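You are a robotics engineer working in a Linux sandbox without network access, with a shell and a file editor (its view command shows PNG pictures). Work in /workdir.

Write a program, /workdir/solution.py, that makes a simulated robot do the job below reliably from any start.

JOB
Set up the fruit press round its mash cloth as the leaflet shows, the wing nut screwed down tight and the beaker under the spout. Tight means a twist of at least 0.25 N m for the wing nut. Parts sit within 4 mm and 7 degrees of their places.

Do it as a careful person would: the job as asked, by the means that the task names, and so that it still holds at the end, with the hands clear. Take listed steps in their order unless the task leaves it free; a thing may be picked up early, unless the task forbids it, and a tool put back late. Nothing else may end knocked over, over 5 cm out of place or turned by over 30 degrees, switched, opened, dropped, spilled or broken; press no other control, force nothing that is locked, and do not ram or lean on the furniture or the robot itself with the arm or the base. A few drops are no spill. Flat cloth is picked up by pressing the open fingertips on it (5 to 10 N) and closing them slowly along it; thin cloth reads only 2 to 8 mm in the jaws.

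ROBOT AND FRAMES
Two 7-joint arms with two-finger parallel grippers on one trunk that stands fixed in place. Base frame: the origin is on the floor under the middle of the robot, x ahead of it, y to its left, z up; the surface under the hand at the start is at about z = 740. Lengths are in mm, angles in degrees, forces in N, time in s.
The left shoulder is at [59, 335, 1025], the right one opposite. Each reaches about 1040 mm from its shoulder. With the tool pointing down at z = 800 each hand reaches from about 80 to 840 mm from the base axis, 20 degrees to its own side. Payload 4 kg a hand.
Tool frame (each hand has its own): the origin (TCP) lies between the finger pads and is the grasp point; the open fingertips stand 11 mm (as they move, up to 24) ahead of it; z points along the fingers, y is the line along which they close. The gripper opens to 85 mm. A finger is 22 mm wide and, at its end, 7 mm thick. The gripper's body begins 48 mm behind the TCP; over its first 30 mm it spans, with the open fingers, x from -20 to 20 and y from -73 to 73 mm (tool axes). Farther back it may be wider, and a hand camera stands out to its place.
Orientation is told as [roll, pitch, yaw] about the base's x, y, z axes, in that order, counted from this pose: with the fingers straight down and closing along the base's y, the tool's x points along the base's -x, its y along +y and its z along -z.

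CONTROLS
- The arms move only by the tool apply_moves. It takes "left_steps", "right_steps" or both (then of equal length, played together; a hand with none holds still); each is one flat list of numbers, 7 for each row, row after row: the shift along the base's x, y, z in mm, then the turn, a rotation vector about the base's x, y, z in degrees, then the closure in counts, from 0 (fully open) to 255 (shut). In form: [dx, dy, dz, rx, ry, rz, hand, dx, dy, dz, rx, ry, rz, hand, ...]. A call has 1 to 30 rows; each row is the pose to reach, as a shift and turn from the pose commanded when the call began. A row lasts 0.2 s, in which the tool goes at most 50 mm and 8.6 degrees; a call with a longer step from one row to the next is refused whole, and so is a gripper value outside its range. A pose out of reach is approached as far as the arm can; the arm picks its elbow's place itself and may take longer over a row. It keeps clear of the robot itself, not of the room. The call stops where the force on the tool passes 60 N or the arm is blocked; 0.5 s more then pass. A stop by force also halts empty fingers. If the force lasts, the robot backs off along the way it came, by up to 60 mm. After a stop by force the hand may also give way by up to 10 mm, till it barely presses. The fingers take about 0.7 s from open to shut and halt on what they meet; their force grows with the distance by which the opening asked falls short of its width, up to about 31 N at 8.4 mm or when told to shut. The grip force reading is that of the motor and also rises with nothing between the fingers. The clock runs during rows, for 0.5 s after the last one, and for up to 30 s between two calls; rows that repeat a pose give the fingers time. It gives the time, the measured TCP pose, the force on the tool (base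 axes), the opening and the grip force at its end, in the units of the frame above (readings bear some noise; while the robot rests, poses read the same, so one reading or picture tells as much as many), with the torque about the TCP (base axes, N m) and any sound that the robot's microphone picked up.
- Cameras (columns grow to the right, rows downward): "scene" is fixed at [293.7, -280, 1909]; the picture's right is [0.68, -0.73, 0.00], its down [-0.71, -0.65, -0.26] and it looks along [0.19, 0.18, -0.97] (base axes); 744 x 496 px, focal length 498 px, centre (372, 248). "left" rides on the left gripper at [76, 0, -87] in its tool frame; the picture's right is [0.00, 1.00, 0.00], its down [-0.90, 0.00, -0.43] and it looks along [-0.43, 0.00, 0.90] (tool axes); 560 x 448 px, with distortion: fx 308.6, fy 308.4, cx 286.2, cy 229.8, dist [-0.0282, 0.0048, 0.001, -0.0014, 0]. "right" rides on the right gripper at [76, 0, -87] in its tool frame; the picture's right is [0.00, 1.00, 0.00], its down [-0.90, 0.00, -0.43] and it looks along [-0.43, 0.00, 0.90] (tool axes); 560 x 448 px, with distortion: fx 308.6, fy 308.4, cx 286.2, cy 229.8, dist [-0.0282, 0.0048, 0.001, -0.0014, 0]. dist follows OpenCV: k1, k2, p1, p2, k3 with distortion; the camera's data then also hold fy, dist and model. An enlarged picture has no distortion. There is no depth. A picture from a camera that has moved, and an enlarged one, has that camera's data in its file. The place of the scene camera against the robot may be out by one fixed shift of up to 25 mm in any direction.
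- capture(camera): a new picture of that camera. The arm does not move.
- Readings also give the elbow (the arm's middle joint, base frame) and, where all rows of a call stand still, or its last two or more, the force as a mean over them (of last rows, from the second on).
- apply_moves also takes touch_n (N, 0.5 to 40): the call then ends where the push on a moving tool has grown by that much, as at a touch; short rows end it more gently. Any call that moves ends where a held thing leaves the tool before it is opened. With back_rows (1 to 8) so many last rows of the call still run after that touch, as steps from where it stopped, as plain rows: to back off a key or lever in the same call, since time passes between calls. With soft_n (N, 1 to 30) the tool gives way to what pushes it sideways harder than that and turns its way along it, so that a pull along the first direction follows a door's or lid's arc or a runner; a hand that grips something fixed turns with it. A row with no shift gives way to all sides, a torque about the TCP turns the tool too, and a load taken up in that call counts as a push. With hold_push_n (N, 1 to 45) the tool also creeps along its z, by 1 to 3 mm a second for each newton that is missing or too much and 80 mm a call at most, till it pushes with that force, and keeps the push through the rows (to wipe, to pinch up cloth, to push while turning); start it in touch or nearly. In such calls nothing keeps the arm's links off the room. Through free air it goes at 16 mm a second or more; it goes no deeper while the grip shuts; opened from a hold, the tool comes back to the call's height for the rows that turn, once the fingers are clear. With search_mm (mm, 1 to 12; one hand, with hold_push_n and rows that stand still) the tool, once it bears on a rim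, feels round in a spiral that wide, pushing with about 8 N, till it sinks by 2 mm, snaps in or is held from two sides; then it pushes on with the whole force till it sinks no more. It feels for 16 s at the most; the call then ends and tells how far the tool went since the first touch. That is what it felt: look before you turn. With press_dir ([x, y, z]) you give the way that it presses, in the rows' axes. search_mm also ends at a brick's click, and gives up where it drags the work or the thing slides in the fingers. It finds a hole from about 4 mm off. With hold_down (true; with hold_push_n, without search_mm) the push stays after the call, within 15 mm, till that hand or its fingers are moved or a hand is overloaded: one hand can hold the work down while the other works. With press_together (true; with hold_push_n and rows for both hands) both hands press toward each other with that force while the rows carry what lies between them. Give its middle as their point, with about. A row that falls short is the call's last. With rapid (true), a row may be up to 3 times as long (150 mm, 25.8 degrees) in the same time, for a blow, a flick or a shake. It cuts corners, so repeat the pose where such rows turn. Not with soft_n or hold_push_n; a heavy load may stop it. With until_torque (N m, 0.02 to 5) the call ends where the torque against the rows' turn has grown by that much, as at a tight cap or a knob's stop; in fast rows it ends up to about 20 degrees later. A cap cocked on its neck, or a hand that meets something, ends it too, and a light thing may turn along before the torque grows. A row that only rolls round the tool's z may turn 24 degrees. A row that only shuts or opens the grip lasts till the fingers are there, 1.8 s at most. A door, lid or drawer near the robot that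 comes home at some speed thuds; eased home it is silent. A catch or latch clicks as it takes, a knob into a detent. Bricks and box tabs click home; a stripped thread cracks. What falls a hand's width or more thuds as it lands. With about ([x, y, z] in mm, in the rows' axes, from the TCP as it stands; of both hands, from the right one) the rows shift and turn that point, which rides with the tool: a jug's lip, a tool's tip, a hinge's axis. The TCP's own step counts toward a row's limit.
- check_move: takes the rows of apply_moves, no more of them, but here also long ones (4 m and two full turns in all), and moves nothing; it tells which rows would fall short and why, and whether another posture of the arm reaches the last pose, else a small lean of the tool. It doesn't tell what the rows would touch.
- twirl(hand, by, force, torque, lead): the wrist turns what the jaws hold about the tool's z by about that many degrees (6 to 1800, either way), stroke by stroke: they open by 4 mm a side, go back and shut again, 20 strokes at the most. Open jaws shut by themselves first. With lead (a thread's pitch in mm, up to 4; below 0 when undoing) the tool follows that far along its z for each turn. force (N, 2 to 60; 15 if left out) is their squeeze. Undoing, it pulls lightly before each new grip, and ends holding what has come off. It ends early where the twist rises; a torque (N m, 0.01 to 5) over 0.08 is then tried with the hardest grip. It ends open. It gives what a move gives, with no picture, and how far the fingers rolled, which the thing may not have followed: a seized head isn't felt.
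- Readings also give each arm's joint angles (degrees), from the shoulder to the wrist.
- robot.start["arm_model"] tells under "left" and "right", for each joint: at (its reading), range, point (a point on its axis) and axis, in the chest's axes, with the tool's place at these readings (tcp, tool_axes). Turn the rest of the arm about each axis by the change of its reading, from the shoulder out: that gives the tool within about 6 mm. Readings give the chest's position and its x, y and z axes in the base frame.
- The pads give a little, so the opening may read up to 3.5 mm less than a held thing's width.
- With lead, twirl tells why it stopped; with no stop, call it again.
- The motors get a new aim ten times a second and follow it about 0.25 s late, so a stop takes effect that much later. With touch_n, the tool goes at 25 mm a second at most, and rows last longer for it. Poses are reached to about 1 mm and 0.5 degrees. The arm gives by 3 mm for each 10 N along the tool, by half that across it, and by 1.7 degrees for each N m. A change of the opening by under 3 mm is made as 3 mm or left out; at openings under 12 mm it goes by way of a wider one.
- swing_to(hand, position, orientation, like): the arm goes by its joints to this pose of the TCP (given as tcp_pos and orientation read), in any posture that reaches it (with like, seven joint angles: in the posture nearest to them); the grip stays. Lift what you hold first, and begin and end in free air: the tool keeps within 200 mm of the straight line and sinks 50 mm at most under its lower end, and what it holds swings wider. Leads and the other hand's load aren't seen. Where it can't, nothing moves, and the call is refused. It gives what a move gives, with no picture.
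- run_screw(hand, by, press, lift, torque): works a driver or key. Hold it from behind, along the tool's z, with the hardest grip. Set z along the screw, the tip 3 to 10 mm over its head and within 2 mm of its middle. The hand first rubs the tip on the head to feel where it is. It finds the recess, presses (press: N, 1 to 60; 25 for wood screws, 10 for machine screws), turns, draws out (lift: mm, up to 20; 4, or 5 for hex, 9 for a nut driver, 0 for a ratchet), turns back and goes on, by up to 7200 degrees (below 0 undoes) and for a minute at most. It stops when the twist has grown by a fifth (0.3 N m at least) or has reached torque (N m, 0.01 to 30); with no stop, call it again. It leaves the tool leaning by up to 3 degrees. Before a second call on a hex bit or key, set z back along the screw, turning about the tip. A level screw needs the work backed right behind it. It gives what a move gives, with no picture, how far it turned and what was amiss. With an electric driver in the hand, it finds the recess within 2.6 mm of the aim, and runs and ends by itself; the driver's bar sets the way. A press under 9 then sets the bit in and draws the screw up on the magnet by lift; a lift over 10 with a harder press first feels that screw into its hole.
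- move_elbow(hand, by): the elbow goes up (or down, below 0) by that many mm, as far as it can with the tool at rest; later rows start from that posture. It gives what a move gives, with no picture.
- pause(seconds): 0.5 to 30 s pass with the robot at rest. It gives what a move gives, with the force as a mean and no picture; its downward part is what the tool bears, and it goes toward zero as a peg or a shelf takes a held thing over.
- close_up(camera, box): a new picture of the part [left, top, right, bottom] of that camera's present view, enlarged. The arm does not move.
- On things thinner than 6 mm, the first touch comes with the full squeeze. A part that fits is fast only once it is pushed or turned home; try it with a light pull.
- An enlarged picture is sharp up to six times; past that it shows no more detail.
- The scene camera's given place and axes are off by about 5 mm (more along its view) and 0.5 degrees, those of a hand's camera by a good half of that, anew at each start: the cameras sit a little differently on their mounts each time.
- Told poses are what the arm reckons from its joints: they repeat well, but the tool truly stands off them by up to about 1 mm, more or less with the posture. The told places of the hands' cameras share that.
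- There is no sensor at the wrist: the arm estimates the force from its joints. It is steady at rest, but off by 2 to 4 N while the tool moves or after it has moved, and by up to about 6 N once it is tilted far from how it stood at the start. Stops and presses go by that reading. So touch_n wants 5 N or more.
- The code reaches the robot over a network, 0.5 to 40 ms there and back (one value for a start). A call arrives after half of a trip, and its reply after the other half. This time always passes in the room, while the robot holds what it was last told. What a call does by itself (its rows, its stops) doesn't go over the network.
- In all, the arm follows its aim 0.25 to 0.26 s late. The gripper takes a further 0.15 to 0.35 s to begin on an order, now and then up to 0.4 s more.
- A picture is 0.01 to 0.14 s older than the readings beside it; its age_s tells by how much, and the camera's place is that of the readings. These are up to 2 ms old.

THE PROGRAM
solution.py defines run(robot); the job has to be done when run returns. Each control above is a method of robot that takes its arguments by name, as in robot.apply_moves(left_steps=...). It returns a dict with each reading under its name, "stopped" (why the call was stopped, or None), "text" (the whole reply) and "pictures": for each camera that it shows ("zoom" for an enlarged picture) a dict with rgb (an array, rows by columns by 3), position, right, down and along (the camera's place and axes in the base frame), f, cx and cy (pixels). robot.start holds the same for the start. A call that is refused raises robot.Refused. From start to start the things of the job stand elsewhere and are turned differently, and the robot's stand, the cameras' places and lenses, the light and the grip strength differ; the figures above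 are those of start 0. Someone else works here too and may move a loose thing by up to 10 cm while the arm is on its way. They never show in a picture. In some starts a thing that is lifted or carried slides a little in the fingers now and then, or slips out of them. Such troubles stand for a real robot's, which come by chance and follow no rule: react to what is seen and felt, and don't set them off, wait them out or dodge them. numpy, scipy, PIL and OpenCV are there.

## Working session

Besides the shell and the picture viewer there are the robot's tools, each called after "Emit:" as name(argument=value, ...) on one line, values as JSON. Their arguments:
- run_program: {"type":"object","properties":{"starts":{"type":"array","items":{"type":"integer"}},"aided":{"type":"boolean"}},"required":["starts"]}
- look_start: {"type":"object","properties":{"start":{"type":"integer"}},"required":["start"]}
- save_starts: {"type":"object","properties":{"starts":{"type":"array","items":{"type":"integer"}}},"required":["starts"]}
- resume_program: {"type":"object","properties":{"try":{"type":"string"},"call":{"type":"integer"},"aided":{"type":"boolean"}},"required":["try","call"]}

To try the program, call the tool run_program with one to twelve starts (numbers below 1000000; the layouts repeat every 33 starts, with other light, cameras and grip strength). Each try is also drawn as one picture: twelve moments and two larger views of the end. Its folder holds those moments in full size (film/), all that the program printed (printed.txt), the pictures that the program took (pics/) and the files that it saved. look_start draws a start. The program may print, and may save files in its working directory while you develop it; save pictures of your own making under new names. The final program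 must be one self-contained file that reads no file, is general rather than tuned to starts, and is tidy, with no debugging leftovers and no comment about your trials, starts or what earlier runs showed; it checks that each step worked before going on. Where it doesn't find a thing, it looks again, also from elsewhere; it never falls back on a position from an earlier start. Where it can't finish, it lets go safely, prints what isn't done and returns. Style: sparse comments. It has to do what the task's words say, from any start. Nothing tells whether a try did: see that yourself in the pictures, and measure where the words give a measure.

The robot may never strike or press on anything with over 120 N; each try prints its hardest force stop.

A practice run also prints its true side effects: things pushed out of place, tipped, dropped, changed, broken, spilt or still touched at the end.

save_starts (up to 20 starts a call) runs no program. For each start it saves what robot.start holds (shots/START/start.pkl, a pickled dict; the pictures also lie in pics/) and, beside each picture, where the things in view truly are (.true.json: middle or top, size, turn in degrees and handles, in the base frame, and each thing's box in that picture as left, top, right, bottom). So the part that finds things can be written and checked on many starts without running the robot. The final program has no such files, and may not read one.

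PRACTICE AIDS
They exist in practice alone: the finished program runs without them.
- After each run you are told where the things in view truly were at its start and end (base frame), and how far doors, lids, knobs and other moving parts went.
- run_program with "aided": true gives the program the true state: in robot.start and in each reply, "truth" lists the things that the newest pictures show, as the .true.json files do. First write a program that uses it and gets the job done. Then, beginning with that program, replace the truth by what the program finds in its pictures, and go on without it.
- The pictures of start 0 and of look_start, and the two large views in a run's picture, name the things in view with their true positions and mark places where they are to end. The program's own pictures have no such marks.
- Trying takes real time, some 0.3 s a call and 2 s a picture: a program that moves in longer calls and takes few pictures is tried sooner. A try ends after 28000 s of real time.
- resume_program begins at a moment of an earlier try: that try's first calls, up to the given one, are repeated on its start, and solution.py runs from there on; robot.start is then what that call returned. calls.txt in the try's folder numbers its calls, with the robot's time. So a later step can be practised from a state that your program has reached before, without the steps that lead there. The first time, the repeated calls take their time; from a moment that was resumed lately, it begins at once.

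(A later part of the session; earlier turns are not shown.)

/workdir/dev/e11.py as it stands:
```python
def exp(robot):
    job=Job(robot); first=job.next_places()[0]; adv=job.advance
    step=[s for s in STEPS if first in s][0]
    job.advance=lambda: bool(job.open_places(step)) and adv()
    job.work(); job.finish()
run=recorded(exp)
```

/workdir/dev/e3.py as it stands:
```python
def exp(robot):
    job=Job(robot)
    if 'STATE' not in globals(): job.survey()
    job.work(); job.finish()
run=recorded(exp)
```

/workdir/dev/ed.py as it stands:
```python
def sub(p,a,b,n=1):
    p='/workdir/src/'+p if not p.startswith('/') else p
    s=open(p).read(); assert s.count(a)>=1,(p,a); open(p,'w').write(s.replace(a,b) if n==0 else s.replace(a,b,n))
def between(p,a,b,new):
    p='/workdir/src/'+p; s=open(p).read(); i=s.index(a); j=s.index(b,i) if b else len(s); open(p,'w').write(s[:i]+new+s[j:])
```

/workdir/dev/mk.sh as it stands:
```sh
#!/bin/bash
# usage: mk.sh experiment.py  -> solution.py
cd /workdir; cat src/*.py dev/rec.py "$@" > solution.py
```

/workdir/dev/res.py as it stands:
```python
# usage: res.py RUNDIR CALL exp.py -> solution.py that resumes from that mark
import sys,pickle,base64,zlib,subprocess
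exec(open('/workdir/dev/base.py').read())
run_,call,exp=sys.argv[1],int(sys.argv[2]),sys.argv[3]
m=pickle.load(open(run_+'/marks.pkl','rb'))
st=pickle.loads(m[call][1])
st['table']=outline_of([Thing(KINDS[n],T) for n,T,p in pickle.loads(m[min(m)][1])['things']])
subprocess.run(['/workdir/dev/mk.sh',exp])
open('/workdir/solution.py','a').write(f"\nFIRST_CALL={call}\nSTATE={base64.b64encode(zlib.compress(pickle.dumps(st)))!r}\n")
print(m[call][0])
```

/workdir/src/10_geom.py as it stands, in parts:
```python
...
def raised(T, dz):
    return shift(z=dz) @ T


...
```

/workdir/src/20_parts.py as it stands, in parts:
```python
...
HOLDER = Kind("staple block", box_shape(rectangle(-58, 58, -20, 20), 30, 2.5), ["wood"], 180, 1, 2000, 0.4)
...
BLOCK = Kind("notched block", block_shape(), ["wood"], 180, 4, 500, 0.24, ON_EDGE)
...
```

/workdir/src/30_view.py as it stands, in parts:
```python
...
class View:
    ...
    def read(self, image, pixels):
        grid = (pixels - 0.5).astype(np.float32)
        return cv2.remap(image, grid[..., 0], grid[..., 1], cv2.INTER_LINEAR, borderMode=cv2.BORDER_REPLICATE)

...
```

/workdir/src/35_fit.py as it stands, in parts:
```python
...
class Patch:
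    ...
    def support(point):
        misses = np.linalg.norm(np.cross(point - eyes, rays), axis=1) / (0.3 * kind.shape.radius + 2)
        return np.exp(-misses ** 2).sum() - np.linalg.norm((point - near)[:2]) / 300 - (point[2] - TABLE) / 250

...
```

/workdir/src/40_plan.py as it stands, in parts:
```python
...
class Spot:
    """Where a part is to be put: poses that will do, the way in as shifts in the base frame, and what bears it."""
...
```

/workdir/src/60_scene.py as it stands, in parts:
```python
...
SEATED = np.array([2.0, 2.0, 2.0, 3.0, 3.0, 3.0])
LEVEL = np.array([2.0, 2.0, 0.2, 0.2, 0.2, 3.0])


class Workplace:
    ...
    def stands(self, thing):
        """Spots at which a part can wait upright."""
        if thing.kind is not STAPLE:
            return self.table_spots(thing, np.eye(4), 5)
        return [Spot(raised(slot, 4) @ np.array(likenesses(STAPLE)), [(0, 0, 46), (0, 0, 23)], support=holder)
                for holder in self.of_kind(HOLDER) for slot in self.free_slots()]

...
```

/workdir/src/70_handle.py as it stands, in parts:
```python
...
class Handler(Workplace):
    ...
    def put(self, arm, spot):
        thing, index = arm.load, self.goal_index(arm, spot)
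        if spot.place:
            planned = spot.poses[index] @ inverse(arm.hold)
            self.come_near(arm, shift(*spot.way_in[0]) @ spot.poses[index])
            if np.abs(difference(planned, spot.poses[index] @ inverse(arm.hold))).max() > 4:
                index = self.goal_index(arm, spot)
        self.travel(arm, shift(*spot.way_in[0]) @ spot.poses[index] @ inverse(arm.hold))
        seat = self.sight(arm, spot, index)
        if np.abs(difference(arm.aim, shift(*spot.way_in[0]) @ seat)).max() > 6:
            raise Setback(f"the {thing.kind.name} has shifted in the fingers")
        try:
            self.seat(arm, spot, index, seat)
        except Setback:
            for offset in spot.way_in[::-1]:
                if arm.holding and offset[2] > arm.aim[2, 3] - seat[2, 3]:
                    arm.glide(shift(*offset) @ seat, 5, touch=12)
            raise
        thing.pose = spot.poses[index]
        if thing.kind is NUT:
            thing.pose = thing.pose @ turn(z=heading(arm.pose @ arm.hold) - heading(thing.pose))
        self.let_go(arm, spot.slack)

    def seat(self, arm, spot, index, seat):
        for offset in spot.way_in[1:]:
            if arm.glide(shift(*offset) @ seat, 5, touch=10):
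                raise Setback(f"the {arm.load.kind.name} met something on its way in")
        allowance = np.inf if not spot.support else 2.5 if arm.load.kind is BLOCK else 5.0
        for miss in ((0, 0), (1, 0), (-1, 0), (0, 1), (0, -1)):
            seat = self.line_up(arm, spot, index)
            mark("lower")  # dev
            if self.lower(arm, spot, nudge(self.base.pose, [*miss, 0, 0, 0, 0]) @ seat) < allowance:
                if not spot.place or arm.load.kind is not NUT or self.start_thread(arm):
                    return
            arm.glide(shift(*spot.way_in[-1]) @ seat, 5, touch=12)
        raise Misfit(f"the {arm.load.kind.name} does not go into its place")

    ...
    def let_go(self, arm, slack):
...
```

```bash
cd /workdir; cat > /tmp/e.py <<'E'
exec(open('/workdir/dev/ed.py').read())
sub('60_scene.py',"Spot(raised(slot, 4) @","Spot(raised(slot, SLOT_DROP) @")
sub('60_scene.py',"LEVEL = np.array([2.0, 2.0, 0.2, 0.2, 0.2, 3.0])\n","LEVEL = np.array([2.0, 2.0, 0.2, 0.2, 0.2, 3.0])\nSLOT_DROP = 4.0  # a staple is let go this far above its block, to leave room for the fingers\n")
sub('70_handle.py',"""        self.let_go(arm, spot.slack)

    def seat(""","""        self.let_go(arm, spot.slack)
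        if spot.support and spot.support.kind is HOLDER:
            thing.pose = raised(thing.pose, -SLOT_DROP)

    def seat(""")
sub('70_handle.py',"2.5 if arm.load.kind is BLOCK else 5.0","2.5 if arm.load.kind is BLOCK else 9.0")
E
python /tmp/e.py; python dev/res.py runs/031_start1 873 dev/e11.py; grep -n "MARK step\|MARK rec\|SETBACK\|FOUND" runs/031_start1/notes.txt | cut -c1-140 | tail -32; python dev/t_lying.py 5 basket:face > /tmp/p1.txt 2>&1; cat /tmp/p1.txt
```

```text
step
607:[434] SETBACK the notched block did not come up
608:[434] MARK recover
645:[453] FOUND notched block [520.53  11.04 751.96] -15 t0
663:[472] MARK step
687:[493] MARK step
693:[496] SETBACK the notched block is not where it was
694:[496] MARK recover
732:[518] FOUND notched block [ 789.52 -281.03  749.96] 109 t0
733:[518] MARK step
756:[538] MARK step
763:[547] SETBACK test drop
764:[547] MARK recover
796:[567] FOUND pressure plate [ 662.41 -494.66  751.54] -149 t1
797:[567] MARK step
805:[577] SETBACK the arm was stopped: stopped in row 23 (right hand): the held thing left the tool; the commanded pose is now the measured 
806:[577] MARK recover
850:[599] FOUND pressure plate [ 766.37 -116.3   759.96] -35 t16
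865:[617] MARK step
891:[636] MARK step
910:[653] MARK step
917:[662] SETBACK test drop
918:[662] MARK recover
947:[681] FOUND wing nut [ 547.04 -151.2   754.82] 125 t0
948:[681] MARK step
957:[692] SETBACK the arm was stopped: stopped in row 9 (right hand): the held thing left the tool; the commanded pose is now the measured o
958:[692] MARK recover
1090:[810] MARK step
1091:[810] SETBACK no wing nut is in sight
1092:[810] MARK recover
1165:[873] FOUND wing nut [ 761.74 -164.98  751.7 ] 50 t118
1166:[873] MARK step
1167:[873] SETBACK the wing nut cannot be brought to its place
basket face 13 [637. 330.] stand:R5.0/55>48w8.5 PLACE:L0.4/24>24w7 18s
basket face 16 [776. 376.] bed:L2.1/14>14w10.8 stand:R4.7/60>40w8.5 PLACE:L0.4/24>24w7 341s
basket face 2 [456. 549.] stand:L5.1/50>56w8.5 PLACE:R0.5/24>24w7 7s
```

Emit:
resume_program(try="031_start1", call=873)

```text
start 1: the program ran to its end; ended at 2294 s after 59 calls; force stops 0; side effects: none; picture: runs/036_start1/film.png
truly, at the start (base frame, mm): press base middle [754.0, -4.0, 863.0], turned 168.0 degrees; basket half middle [670.0, 256.0, 786.0], turned 82.0 degrees; locking staple middle [730.0, -227.0, 767.0], turned -92.0 degrees; basket half middle [652.0, 428.0, 786.0], turned -21.0 degrees; locking staple middle [728.0, -291.0, 767.0], turned -92.0 degrees; half board middle [524.0, 150.0, 753.0], turned -88.0 degrees; half board middle [518.0, 367.0, 753.0], turned 174.0 degrees; notched block middle [525.0, 10.0, 750.0], turned -15.0 degrees; notched block middle [790.0, -280.0, 750.0], turned 109.0 degrees; notched block middle [475.0, -203.0, 750.0], turned -76.0 degrees; notched block middle [585.0, -391.0, 750.0], turned -67.0 degrees; pressure plate middle [664.0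, -494.0, 750.0], turned 96.0 degrees; juice beaker middle [566.0, -283.0, 766.0], turned 135.0 degrees; wing nut middle [553.0, -146.0, 755.0], turned 127.0 degrees; staple block middle [729.0, -259.0, 755.0], turned -92.0 degrees
truly, at the end (base frame, mm): press base middle [723.0, 55.0, 863.0], turned 166.0 degrees; basket half middle [749.0, 21.0, 864.0], turned -14.0 degrees; locking staple middle [734.0, 102.0, 899.0], turned 166.0 degrees; basket half middle [684.0, 36.0, 864.0], turned 167.0 degrees; locking staple middle [700.0, -45.0, 899.0], turned -12.0 degrees; half board middle [745.0, 25.0, 901.0], turned -10.0 degrees; half board middle [690.0, 34.0, 901.0], turned 170.0 degrees; notched block middle [741.0, 26.0, 932.0], turned 78.0 degrees; notched block middle [693.0, 34.0, 932.0], turned -102.0 degrees; notched block middle [723.0, 54.0, 918.0], turned -10.0 degrees; notched block middle [713.0, 7.0, 918.0], turned 170.0 degrees; pressure plate middle [717.0, 29.0, 952.0], turned -4.0 degrees; juice beaker middle [566.0, -283.0, 766.0], turned 135.0 degrees; wing nut middle [716.0, 29.0, 988.0], turned 11.0 degrees
Not done: beaker, tightening the wing nut
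MB 258 calls 932 real time 164 cpu 48
```

```bash
cd /workdir; cut -c1-170 runs/036_start1/notes.txt | grep -v "    go\|still there\|^\[[0-9]*\]   wing\|  assembly"
```

```text
[873] MARK step
[873] === detour wing nut right cost 3.7 width 18 lean 37 clock 2154.2
[875] confirm wing nut [ 0.09 -0.64  0.04  0.    0.   -1.08] e0.46 c0.55 n0.92
[878]   gripped None gap 17.9 of 18 force [-0.7  4.5  2. ] off [0.22 0.38 0.87 0.14 0.02 0.13]
[879]   grasp [-0.46 -0.55 -0.21 -0.08  0.03  0.35] e0.55
[882]   hold [-0.45 -0.58 -0.21 -0.09  0.05  0.37] e0.59/0.59/0.75 gap 17.9 f [-0.8  0.8 -0.4]
[884]   hold [-4.68 -1.27 -1.25 -0.16  6.66 -0.05] e0.28/0.48/0.71 gap 17.9 f [-1.5 -0.1 -0.8]
[886]   hold [-4.7  -1.26 -1.25 -0.15  6.65 -0.07] e0.71/0.72/0.73 gap 17.9 f [-0.7  2.4  0.4]
[886]   line up [-0.04 -0.16 -0.07  0.05  0.02 -0.08] lag [ 0.16 -0.46 -0.23 -0.24  0.07  0.15]
[886] MARK lower
[887]   lowered:  left 0.9 force [-3.4  2.9  3. ] lag [ 0.39 -0.07  1.94 -0.16  0.09  0.29]
[888]   let go: gap 29.4 force [0.6 3.  0.4] way [ 0.  0. 58.]
[889] MARK step
[889] === detour wing nut left cost 3.7 width 79 lean 26 clock 2210.5
[892] confirm wing nut [ 2.19  2.89 -0.16 -0.   -0.   -0.38] e0.47 c0.61 n1.00
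[895]   gripped None gap 80.0 of 79 force [-0.3 -1.6  4.4] off [ 0.36  0.62  1.17  0.08  0.1  -0.18]
[896]   grasp [ 0.32  0.33  0.45 -0.42  0.96  0.19] e0.47
[899]   hold [ 0.3   0.35  0.45 -0.45  0.97  0.21] e0.51/0.54/0.62 gap 80.0 f [-1.  -1.2 -0.1]
[901] elbow 48 [78.4, 69.5, 16.3, 67.1, 49.6, 70.3, -130.1] [ 0.1   0.16  0.27 -0.11  0.09  0.12] 2234.8
[902]   hold [ 0.31  0.34  0.48 -0.45  0.99  0.2 ] e0.52/0.57/0.71 gap 80.0 f [-2.8 -1.9 -2.6]
[904]   hold [ 0.31  0.35  0.5  -0.44  0.99  0.18] e0.46/0.49/0.61 gap 80.0 f [-1.3 -1.8 -0.7]
[904]   line up [ 0.21  0.2   0.26  0.03 -0.02 -0.06] lag [ 0.34 -0.38 -0.33 -0.02  0.05  0.06]
[904] MARK lower
[906]   lowered:  left 3.0 force [-2.4 -0.1  8.1] lag [-0.56 -0.27  4.01  0.38 -0.49  0.3 ]
[907]   let go: gap 85.1 force [-0.8 -1.2  1.7] way [-44.61 -26.63  25.79]
[908] MARK step
[908] === wing nut right cost 1.2 width 27.2 lean 24 clock 2245.8
[911] elbow 67 [53.8, 45.1, 18.9, 93.0, 14.3, 48.5, -109.3] [-0.48  0.76 -0.03 -0.3  -0.07  0.05] 2260.5
[912] confirm wing nut [ 1.06  1.25 -0.06 -0.   -0.   -0.89] e0.56 c0.50 n1.00
[915]   gripped None gap 26.2 of 27.2 force [-1.6  1.8 -1.1] off [-0.11 -0.23 -0.48 -0.21 -0.06  0.11]
[916]   grasp [-0.35  0.16  0.05  0.27  0.4  -0.27] e0.52
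[919]   hold [-0.36  0.17  0.05  0.27  0.41 -0.27] e0.66/0.70/0.71 gap 26.2 f [-0.7  1.2 -3.8]
[921]   hold [-1.82  0.11  3.43  0.2   0.34 -0.23] e0.52/0.66/0.66 gap 26.2 f [ 0.2  0.4 -1.7]
[923]   hold [-1.85  0.1   3.42  0.21  0.35 -0.25] e0.65/0.67/0.65 gap 26.2 f [0.4 2.  1.5]
[923]   line up [-0.16  0.14  0.1  -0.03  0.01 -0.12] lag [-0.01 -0.25 -0.08  0.19 -0.1   0.06]
[923] MARK lower
[924]   lowered:  left -0.4 force [-1.1 -0.2  0.8] lag [-0.15 -0.42  0.62 -0.11  0.27 -0.37]
[926]   thread: pressed -0.2 z 232.7 rose 0.0 force [ 1.7 -0.5 -6.3]
[928]   let go: gap 33.3 force [-0.4  0.7 -0.5] way [-43.64  -8.32  37.29]
[930] VERIFY wing nut 0.7 mm 0.0 deg e0.75/0.65
[930]   colours 0.13 1.00
```

```bash
cd /workdir; dev/mk.sh dev/e3.py; python -c "import ast;ast.parse(open('solution.py').read())"; cp -r src keep/src_037
```

```text
(no output)
```

Emit:
run_program(starts=[33,35,36,38,39,40])

```text
start 33: the program ran to its end; ended at 774 s after 415 calls; force stops 0; side effects: none; picture: runs/037_start33/film.png
truly, at the start (base frame, mm): press base middle [626.0, -43.0, 863.0], turned -88.0 degrees; basket half middle [565.0, 147.0, 786.0], turned -82.0 degrees; locking staple middle [561.0, -223.0, 767.0], turned -107.0 degrees; basket half middle [635.0, 293.0, 786.0], turned 71.0 degrees; locking staple middle [542.0, -285.0, 767.0], turned -107.0 degrees; half board middle [402.0, 99.0, 753.0], turned -171.0 degrees; half board middle [433.0, 345.0, 753.0], turned -169.0 degrees; notched block middle [399.0, -41.0, 750.0], turned 79.0 degrees; notched block middle [452.0, -412.0, 750.0], turned -135.0 degrees; notched block middle [450.0, -255.0, 750.0], turned 156.0 degrees; notched block middle [519.0, -443.0, 750.0],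 turned 91.0 degrees; pressure plate middle [422.0, -517.0, 750.0], turned -137.0 degrees; juice beaker middle [690.0, -372.0, 766.0], turned 23.0 degrees; wing nut middle [566.0, -403.0, 755.0], turned -77.0 degrees; staple block middle [551.0, -254.0, 755.0], turned -107.0 degrees
truly, at the end (base frame, mm): press base middle [626.0, -43.0, 863.0], turned -89.0 degrees; basket half middle [655.0, -75.0, 864.0], turned -88.0 degrees; locking staple middle [730.0, -41.0, 899.0], turned -88.0 degrees; basket half middle [653.0, -10.0, 864.0], turned 91.0 degrees; locking staple middle [578.0, -44.0, 899.0], turned -88.0 degrees; half board middle [654.0, -70.0, 901.0], turned -89.0 degrees; half board middle [653.0, -15.0, 901.0], turned 91.0 degrees; notched block middle [655.0, -66.0, 932.0], turned -179.0 degrees; notched block middle [678.0, -42.0, 918.0], turned 90.0 degrees; notched block middle [653.0, -18.0, 932.0], turned -178.0 degrees; notched block middle [630.0, -43.0, 918.0], turned 91.0 degrees; juice beaker middle [528.0, -45.0, 780.0], turned -69.0 degrees; wing nut middle [654.0, -42.0, 977.0], turned -65.0 degrees
The fruit press is set up.
MB 453 calls 415 real time 878 cpu 87

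start 35: the program ran to its end; ended at 747 s after 392 calls; force stops 0; side effects: none; picture: runs/037_start35/film.png
truly, at the start (base frame, mm): press base middle [516.0, 35.0, 863.0], turned 91.0 degrees; basket half middle [599.0, 227.0, 786.0], turned 94.0 degrees; locking staple middle [603.0, -146.0, 767.0], turned -117.0 degrees; basket half middle [442.0, 443.0, 786.0], turned -15.0 degrees; locking staple middle [574.0, -203.0, 767.0], turned -117.0 degrees; half board middle [408.0, 237.0, 753.0], turned -5.0 degrees; half board middle [607.0, 417.0, 753.0], turned -121.0 degrees; notched block middle [399.0, -132.0, 750.0], turned -153.0 degrees; notched block middle [730.0, -102.0, 750.0], turned -68.0 degrees; notched block middle [535.0, -416.0, 750.0], turned -131.0 degrees; notched block middle [453.0, -191.0, 750.0], turned 11.0 degrees; pressure plate middle [454.0, -289.0, 750.0], turned 59.0 degrees; juice beaker middle [735.0, -333.0, 766.0], turned 54.0 degrees; wing nut middle [611.0, -306.0, 755.0], turned -90.0 degrees; staple block middle [588.0, -175.0, 755.0], turned -117.0 degrees
truly, at the end (base frame, mm): press base middle [516.0, 35.0, 863.0], turned 91.0 degrees; basket half middle [489.0, 66.0, 864.0], turned 91.0 degrees; locking staple middle [565.0, 36.0, 899.0], turned -90.0 degrees; basket half middle [490.0, 1.0, 864.0], turned -89.0 degrees; locking staple middle [414.0, 33.0, 899.0], turned 90.0 degrees; half board middle [490.0, 6.0, 901.0], turned -89.0 degrees; half board middle [489.0, 63.0, 901.0], turned 91.0 degrees; notched block middle [465.0, 33.0, 918.0], turned 91.0 degrees; notched block middle [490.0, 10.0, 932.0], turned 1.0 degrees; notched block middle [488.0, 59.0, 932.0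], turned 2.0 degrees; notched block middle [513.0, 35.0, 918.0], turned -89.0 degrees; pressure plate middle [490.0, 35.0, 952.0], turned -148.0 degrees; juice beaker middle [614.0, 37.0, 780.0], turned -108.0 degrees; wing nut middle [489.0, 34.0, 977.0], turned -5.0 degrees
The fruit press is set up.
MB 453 calls 392 real time 865 cpu 93

start 36: the program ran to its end; ended at 790 s after 424 calls; force stops 0; side effects: none; picture: runs/037_start36/film.png
truly, at the start (base frame, mm): press base middle [643.0, 11.0, 863.0], turned -89.0 degrees; basket half middle [722.0, 201.0, 786.0], turned -82.0 degrees; locking staple middle [646.0, -183.0, 767.0], turned -127.0 degrees; basket half middle [754.0, 351.0, 786.0], turned 38.0 degrees; locking staple middle [608.0, -233.0, 767.0], turned -127.0 degrees; half board middle [450.0, -38.0, 753.0], turned 12.0 degrees; half board middle [497.0, 303.0, 753.0], turned 75.0 degrees; notched block middle [481.0, -145.0, 750.0], turned 178.0 degrees; notched block middle [530.0, -217.0, 750.0], turned -71.0 degrees; notched block middle [499.0, -321.0, 750.0], turned 131.0 degrees; notched block middle [732.0, -372.0, 750.0], turned 24.0 degrees; pressure plate middle [539.0, -425.0, 750.0], turned -24.0 degrees; juice beaker middle [854.0, -68.0, 766.0], turned -165.0 degrees; wing nut middle [629.0, -302.0, 755.0], turned 5.0 degrees; staple block middle [627.0, -208.0, 755.0], turned -127.0 degrees
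truly, at the end (base frame, mm): press base middle [668.0, -6.0, 863.0], turned -88.0 degrees; basket half middle [697.0, -38.0, 864.0], turned -87.0 degrees; locking staple middle [772.0, -2.0, 899.0], turned -87.0 degrees; basket half middle [694.0, 28.0, 864.0], turned 92.0 degrees; locking staple middle [620.0, -8.0, 899.0], turned 93.0 degrees; half board middle [697.0, -34.0, 901.0], turned -87.0 degrees; half board middle [695.0, 22.0, 901.0], turned 92.0 degrees; notched block middle [695.0, 19.0, 932.0], turned -178.0 degrees; notched block middle [672.0, -7.0, 918.0], turned -87.0 degrees; notched block middle [720.0, -4.0, 918.0], turned 93.0 degrees; notched block middle [697.0, -29.0, 932.0], turned 3.0 degrees; pressure plate middle [696.0, -5.0, 952.0], turned -97.0 degrees; juice beaker middle [570.0, -11.0, 780.0], turned 161.0 degrees; wing nut middle [696.0, -5.0, 977.0], turned -7.0 degrees
The fruit press is set up.
MB 453 calls 424 real time 864 cpu 93

start 38: the program ran to its end; ended at 832 s after 431 calls; force stops 0; side effects: none; picture: runs/037_start38/film.png
truly, at the start (base frame, mm): press base middle [612.0, -41.0, 863.0], turned -94.0 degrees; basket half middle [603.0, 150.0, 786.0], turned -87.0 degrees; locking staple middle [578.0, -217.0, 767.0], turned -103.0 degrees; basket half middle [716.0, 306.0, 786.0], turned -44.0 degrees; locking staple middle [564.0, -280.0, 767.0], turned -103.0 degrees; half board middle [387.0, 118.0, 753.0], turned -16.0 degrees; half board middle [495.0, 364.0, 753.0], turned -136.0 degrees; notched block middle [416.0, -199.0, 750.0], turned 64.0 degrees; notched block middle [668.0, -269.0, 750.0], turned -62.0 degrees; notched block middle [490.0, -243.0, 750.0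], turned 133.0 degrees; notched block middle [378.0, -520.0, 750.0], turned 100.0 degrees; pressure plate middle [516.0, -497.0, 750.0], turned 67.0 degrees; juice beaker middle [424.0, -394.0, 766.0], turned -14.0 degrees; wing nut middle [617.0, -531.0, 755.0], turned 74.0 degrees; staple block middle [571.0, -248.0, 755.0], turned -103.0 degrees
truly, at the end (base frame, mm): press base middle [612.0, -41.0, 863.0], turned -94.0 degrees; basket half middle [642.0, -10.0, 864.0], turned 86.0 degrees; locking staple middle [716.0, -48.0, 899.0], turned -94.0 degrees; basket half middle [638.0, -76.0, 864.0], turned -94.0 degrees; locking staple middle [564.0, -38.0, 899.0], turned -94.0 degrees; half board middle [639.0, -70.0, 901.0], turned -94.0 degrees; half board middle [642.0, -15.0, 901.0], turned 86.0 degrees; notched block middle [639.0, -66.0, 932.0], turned 177.0 degrees; notched block middle [664.0, -43.0, 918.0], turned 87.0 degrees; notched block middle [616.0, -42.0, 918.0], turned 87.0 degrees; notched block middle [641.0, -19.0, 932.0], turned -3.0 degrees; pressure plate middle [640.0, -42.0, 952.0], turned -163.0 degrees; juice beaker middle [516.0, -35.0, 780.0], turned 33.0 degrees; wing nut middle [640.0, -42.0, 977.0], turned 127.0 degrees
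Setback: the basket half is not where it was
The fruit press is set up.
MB 453 calls 431 real time 941 cpu 114

start 39: the program ran to its end; ended at 756 s after 418 calls; force stops 0; side effects: none; picture: runs/037_start39/film.png
truly, at the start (base frame, mm): press base middle [545.0, 83.0, 863.0], turned -92.0 degrees; basket half middle [719.0, 313.0, 786.0], turned -60.0 degrees; locking staple middle [634.0, -130.0, 767.0], turned -81.0 degrees; basket half middle [698.0, 508.0, 786.0], turned -16.0 degrees; locking staple middle [644.0, -193.0, 767.0], turned -81.0 degrees; half board middle [395.0, 297.0, 753.0], turned -175.0 degrees; half board middle [522.0, 458.0, 753.0], turned 156.0 degrees; notched block middle [379.0, -102.0, 750.0], turned -88.0 degrees; notched block middle [553.0, -179.0, 750.0], turned -178.0 degrees; notched block middle [486.0, -103.0, 750.0], turned -19.0 degrees; notched block middle [561.0, -316.0, 750.0], turned -82.0 degrees; pressure plate middle [396.0, -221.0, 750.0], turned -82.0 degrees; juice beaker middle [735.0, -111.0, 766.0], turned 164.0 degrees; wing nut middle [457.0, -323.0, 755.0], turned -58.0 degrees; staple block middle [639.0, -161.0, 755.0], turned -81.0 degrees
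truly, at the end (base frame, mm): press base middle [545.0, 83.0, 863.0], turned -92.0 degrees; basket half middle [573.0, 115.0, 864.0], turned 88.0 degrees; locking staple middle [648.0, 80.0, 899.0], turned -89.0 degrees; basket half middle [572.0, 49.0, 864.0], turned -92.0 degrees; locking staple middle [497.0, 85.0, 899.0], turned -88.0 degrees; half board middle [574.0, 111.0, 901.0], turned 88.0 degrees; half board middle [572.0, 54.0, 901.0], turned -92.0 degrees; notched block middle [549.0, 83.0, 918.0], turned -92.0 degrees; notched block middle [574.0, 106.0, 932.0], turned 178.0 degrees; notched block middle [598.0, 81.0, 918.0], turned -92.0 degrees; notched block middle [573.0, 58.0, 932.0], turned -2.0 degrees; pressure plate middle [574.0, 82.0, 952.0], turned -20.0 degrees; juice beaker middle [446.0, 86.0, 780.0], turned -166.0 degrees; wing nut middle [573.0, 82.0, 977.0], turned -38.0 degrees
The fruit press is set up.
MB 453 calls 418 real time 889 cpu 91

start 40: the program ran to its end; ended at 909 s after 454 calls; force stops 0; side effects: none; picture: runs/037_start40/film.png
truly, at the start (base frame, mm): press base middle [637.0, 91.0, 863.0], turned -94.0 degrees; basket half middle [647.0, 295.0, 786.0], turned 112.0 degrees; locking staple middle [746.0, -93.0, 767.0], turned -115.0 degrees; basket half middle [680.0, 475.0, 786.0], turned -100.0 degrees; locking staple middle [719.0, -151.0, 767.0], turned -115.0 degrees; half board middle [483.0, 283.0, 753.0], turned -95.0 degrees; half board middle [471.0, 464.0, 753.0], turned -150.0 degrees; notched block middle [416.0, 154.0, 750.0], turned 49.0 degrees; notched block middle [439.0, 59.0, 750.0], turned -88.0 degrees; notched block middle [437.0, -124.0, 750.0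], turned 30.0 degrees; notched block middle [463.0, -216.0, 750.0], turned -24.0 degrees; pressure plate middle [472.0, -334.0, 750.0], turned -85.0 degrees; juice beaker middle [555.0, -122.0, 766.0], turned 5.0 degrees; wing nut middle [601.0, -216.0, 755.0], turned 151.0 degrees
truly, at the end (base frame, mm): press base middle [637.0, 91.0, 863.0], turned -94.0 degrees; basket half middle [667.0, 122.0, 864.0], turned 85.0 degrees; locking staple middle [740.0, 83.0, 899.0], turned -94.0 degrees; basket half middle [663.0, 56.0, 864.0], turned -94.0 degrees; locking staple middle [589.0, 95.0, 899.0], turned -93.0 degrees; half board middle [663.0, 60.0, 901.0], turned -94.0 degrees; half board middle [667.0, 117.0, 901.0], turned 86.0 degrees; notched block middle [690.0, 87.0, 918.0], turned -95.0 degrees; notched block middle [664.0, 65.0, 932.0], turned 176.0 degrees; notched block middle [667.0, 113.0, 932.0], turned -4.0 degrees; notched block middle [641.0, 90.0, 918.0], turned -94.0 degrees; pressure plate middle [665.0, 89.0, 951.0], turned 34.0 degrees; juice beaker middle [539.0, 97.0, 780.0], turned 165.0 degrees; wing nut middle [665.0, 89.0, 977.0], turned 61.0 degrees
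Setback: the notched block is not where it was
Setback: the pressure plate did not come up
The fruit press is set up.
MB 448 calls 454 real time 1025 cpu 125
```

```bash
cd /workdir; ls; ls src; wc -l src/*.py; cat dev/mk.sh
```

```text
dev
keep
pics
runs
shots
solution.py
src
start0
10_geom.py
20_parts.py
25_hand.py
30_view.py
35_fit.py
40_plan.py
45_places.py
50_rig.py
60_scene.py
70_handle.py
75_nut.py
80_job.py
   178 src/10_geom.py
   189 src/20_parts.py
   126 src/25_hand.py
   191 src/30_view.py
   387 src/35_fit.py
   389 src/40_plan.py
    47 src/45_places.py
   190 src/50_rig.py
   283 src/60_scene.py
   308 src/70_handle.py
    97 src/75_nut.py
   181 src/80_job.py
  2566 total
#!/bin/bash
# usage: mk.sh experiment.py  -> solution.py
cd /workdir; cat src/*.py dev/rec.py "$@" > solution.py
```

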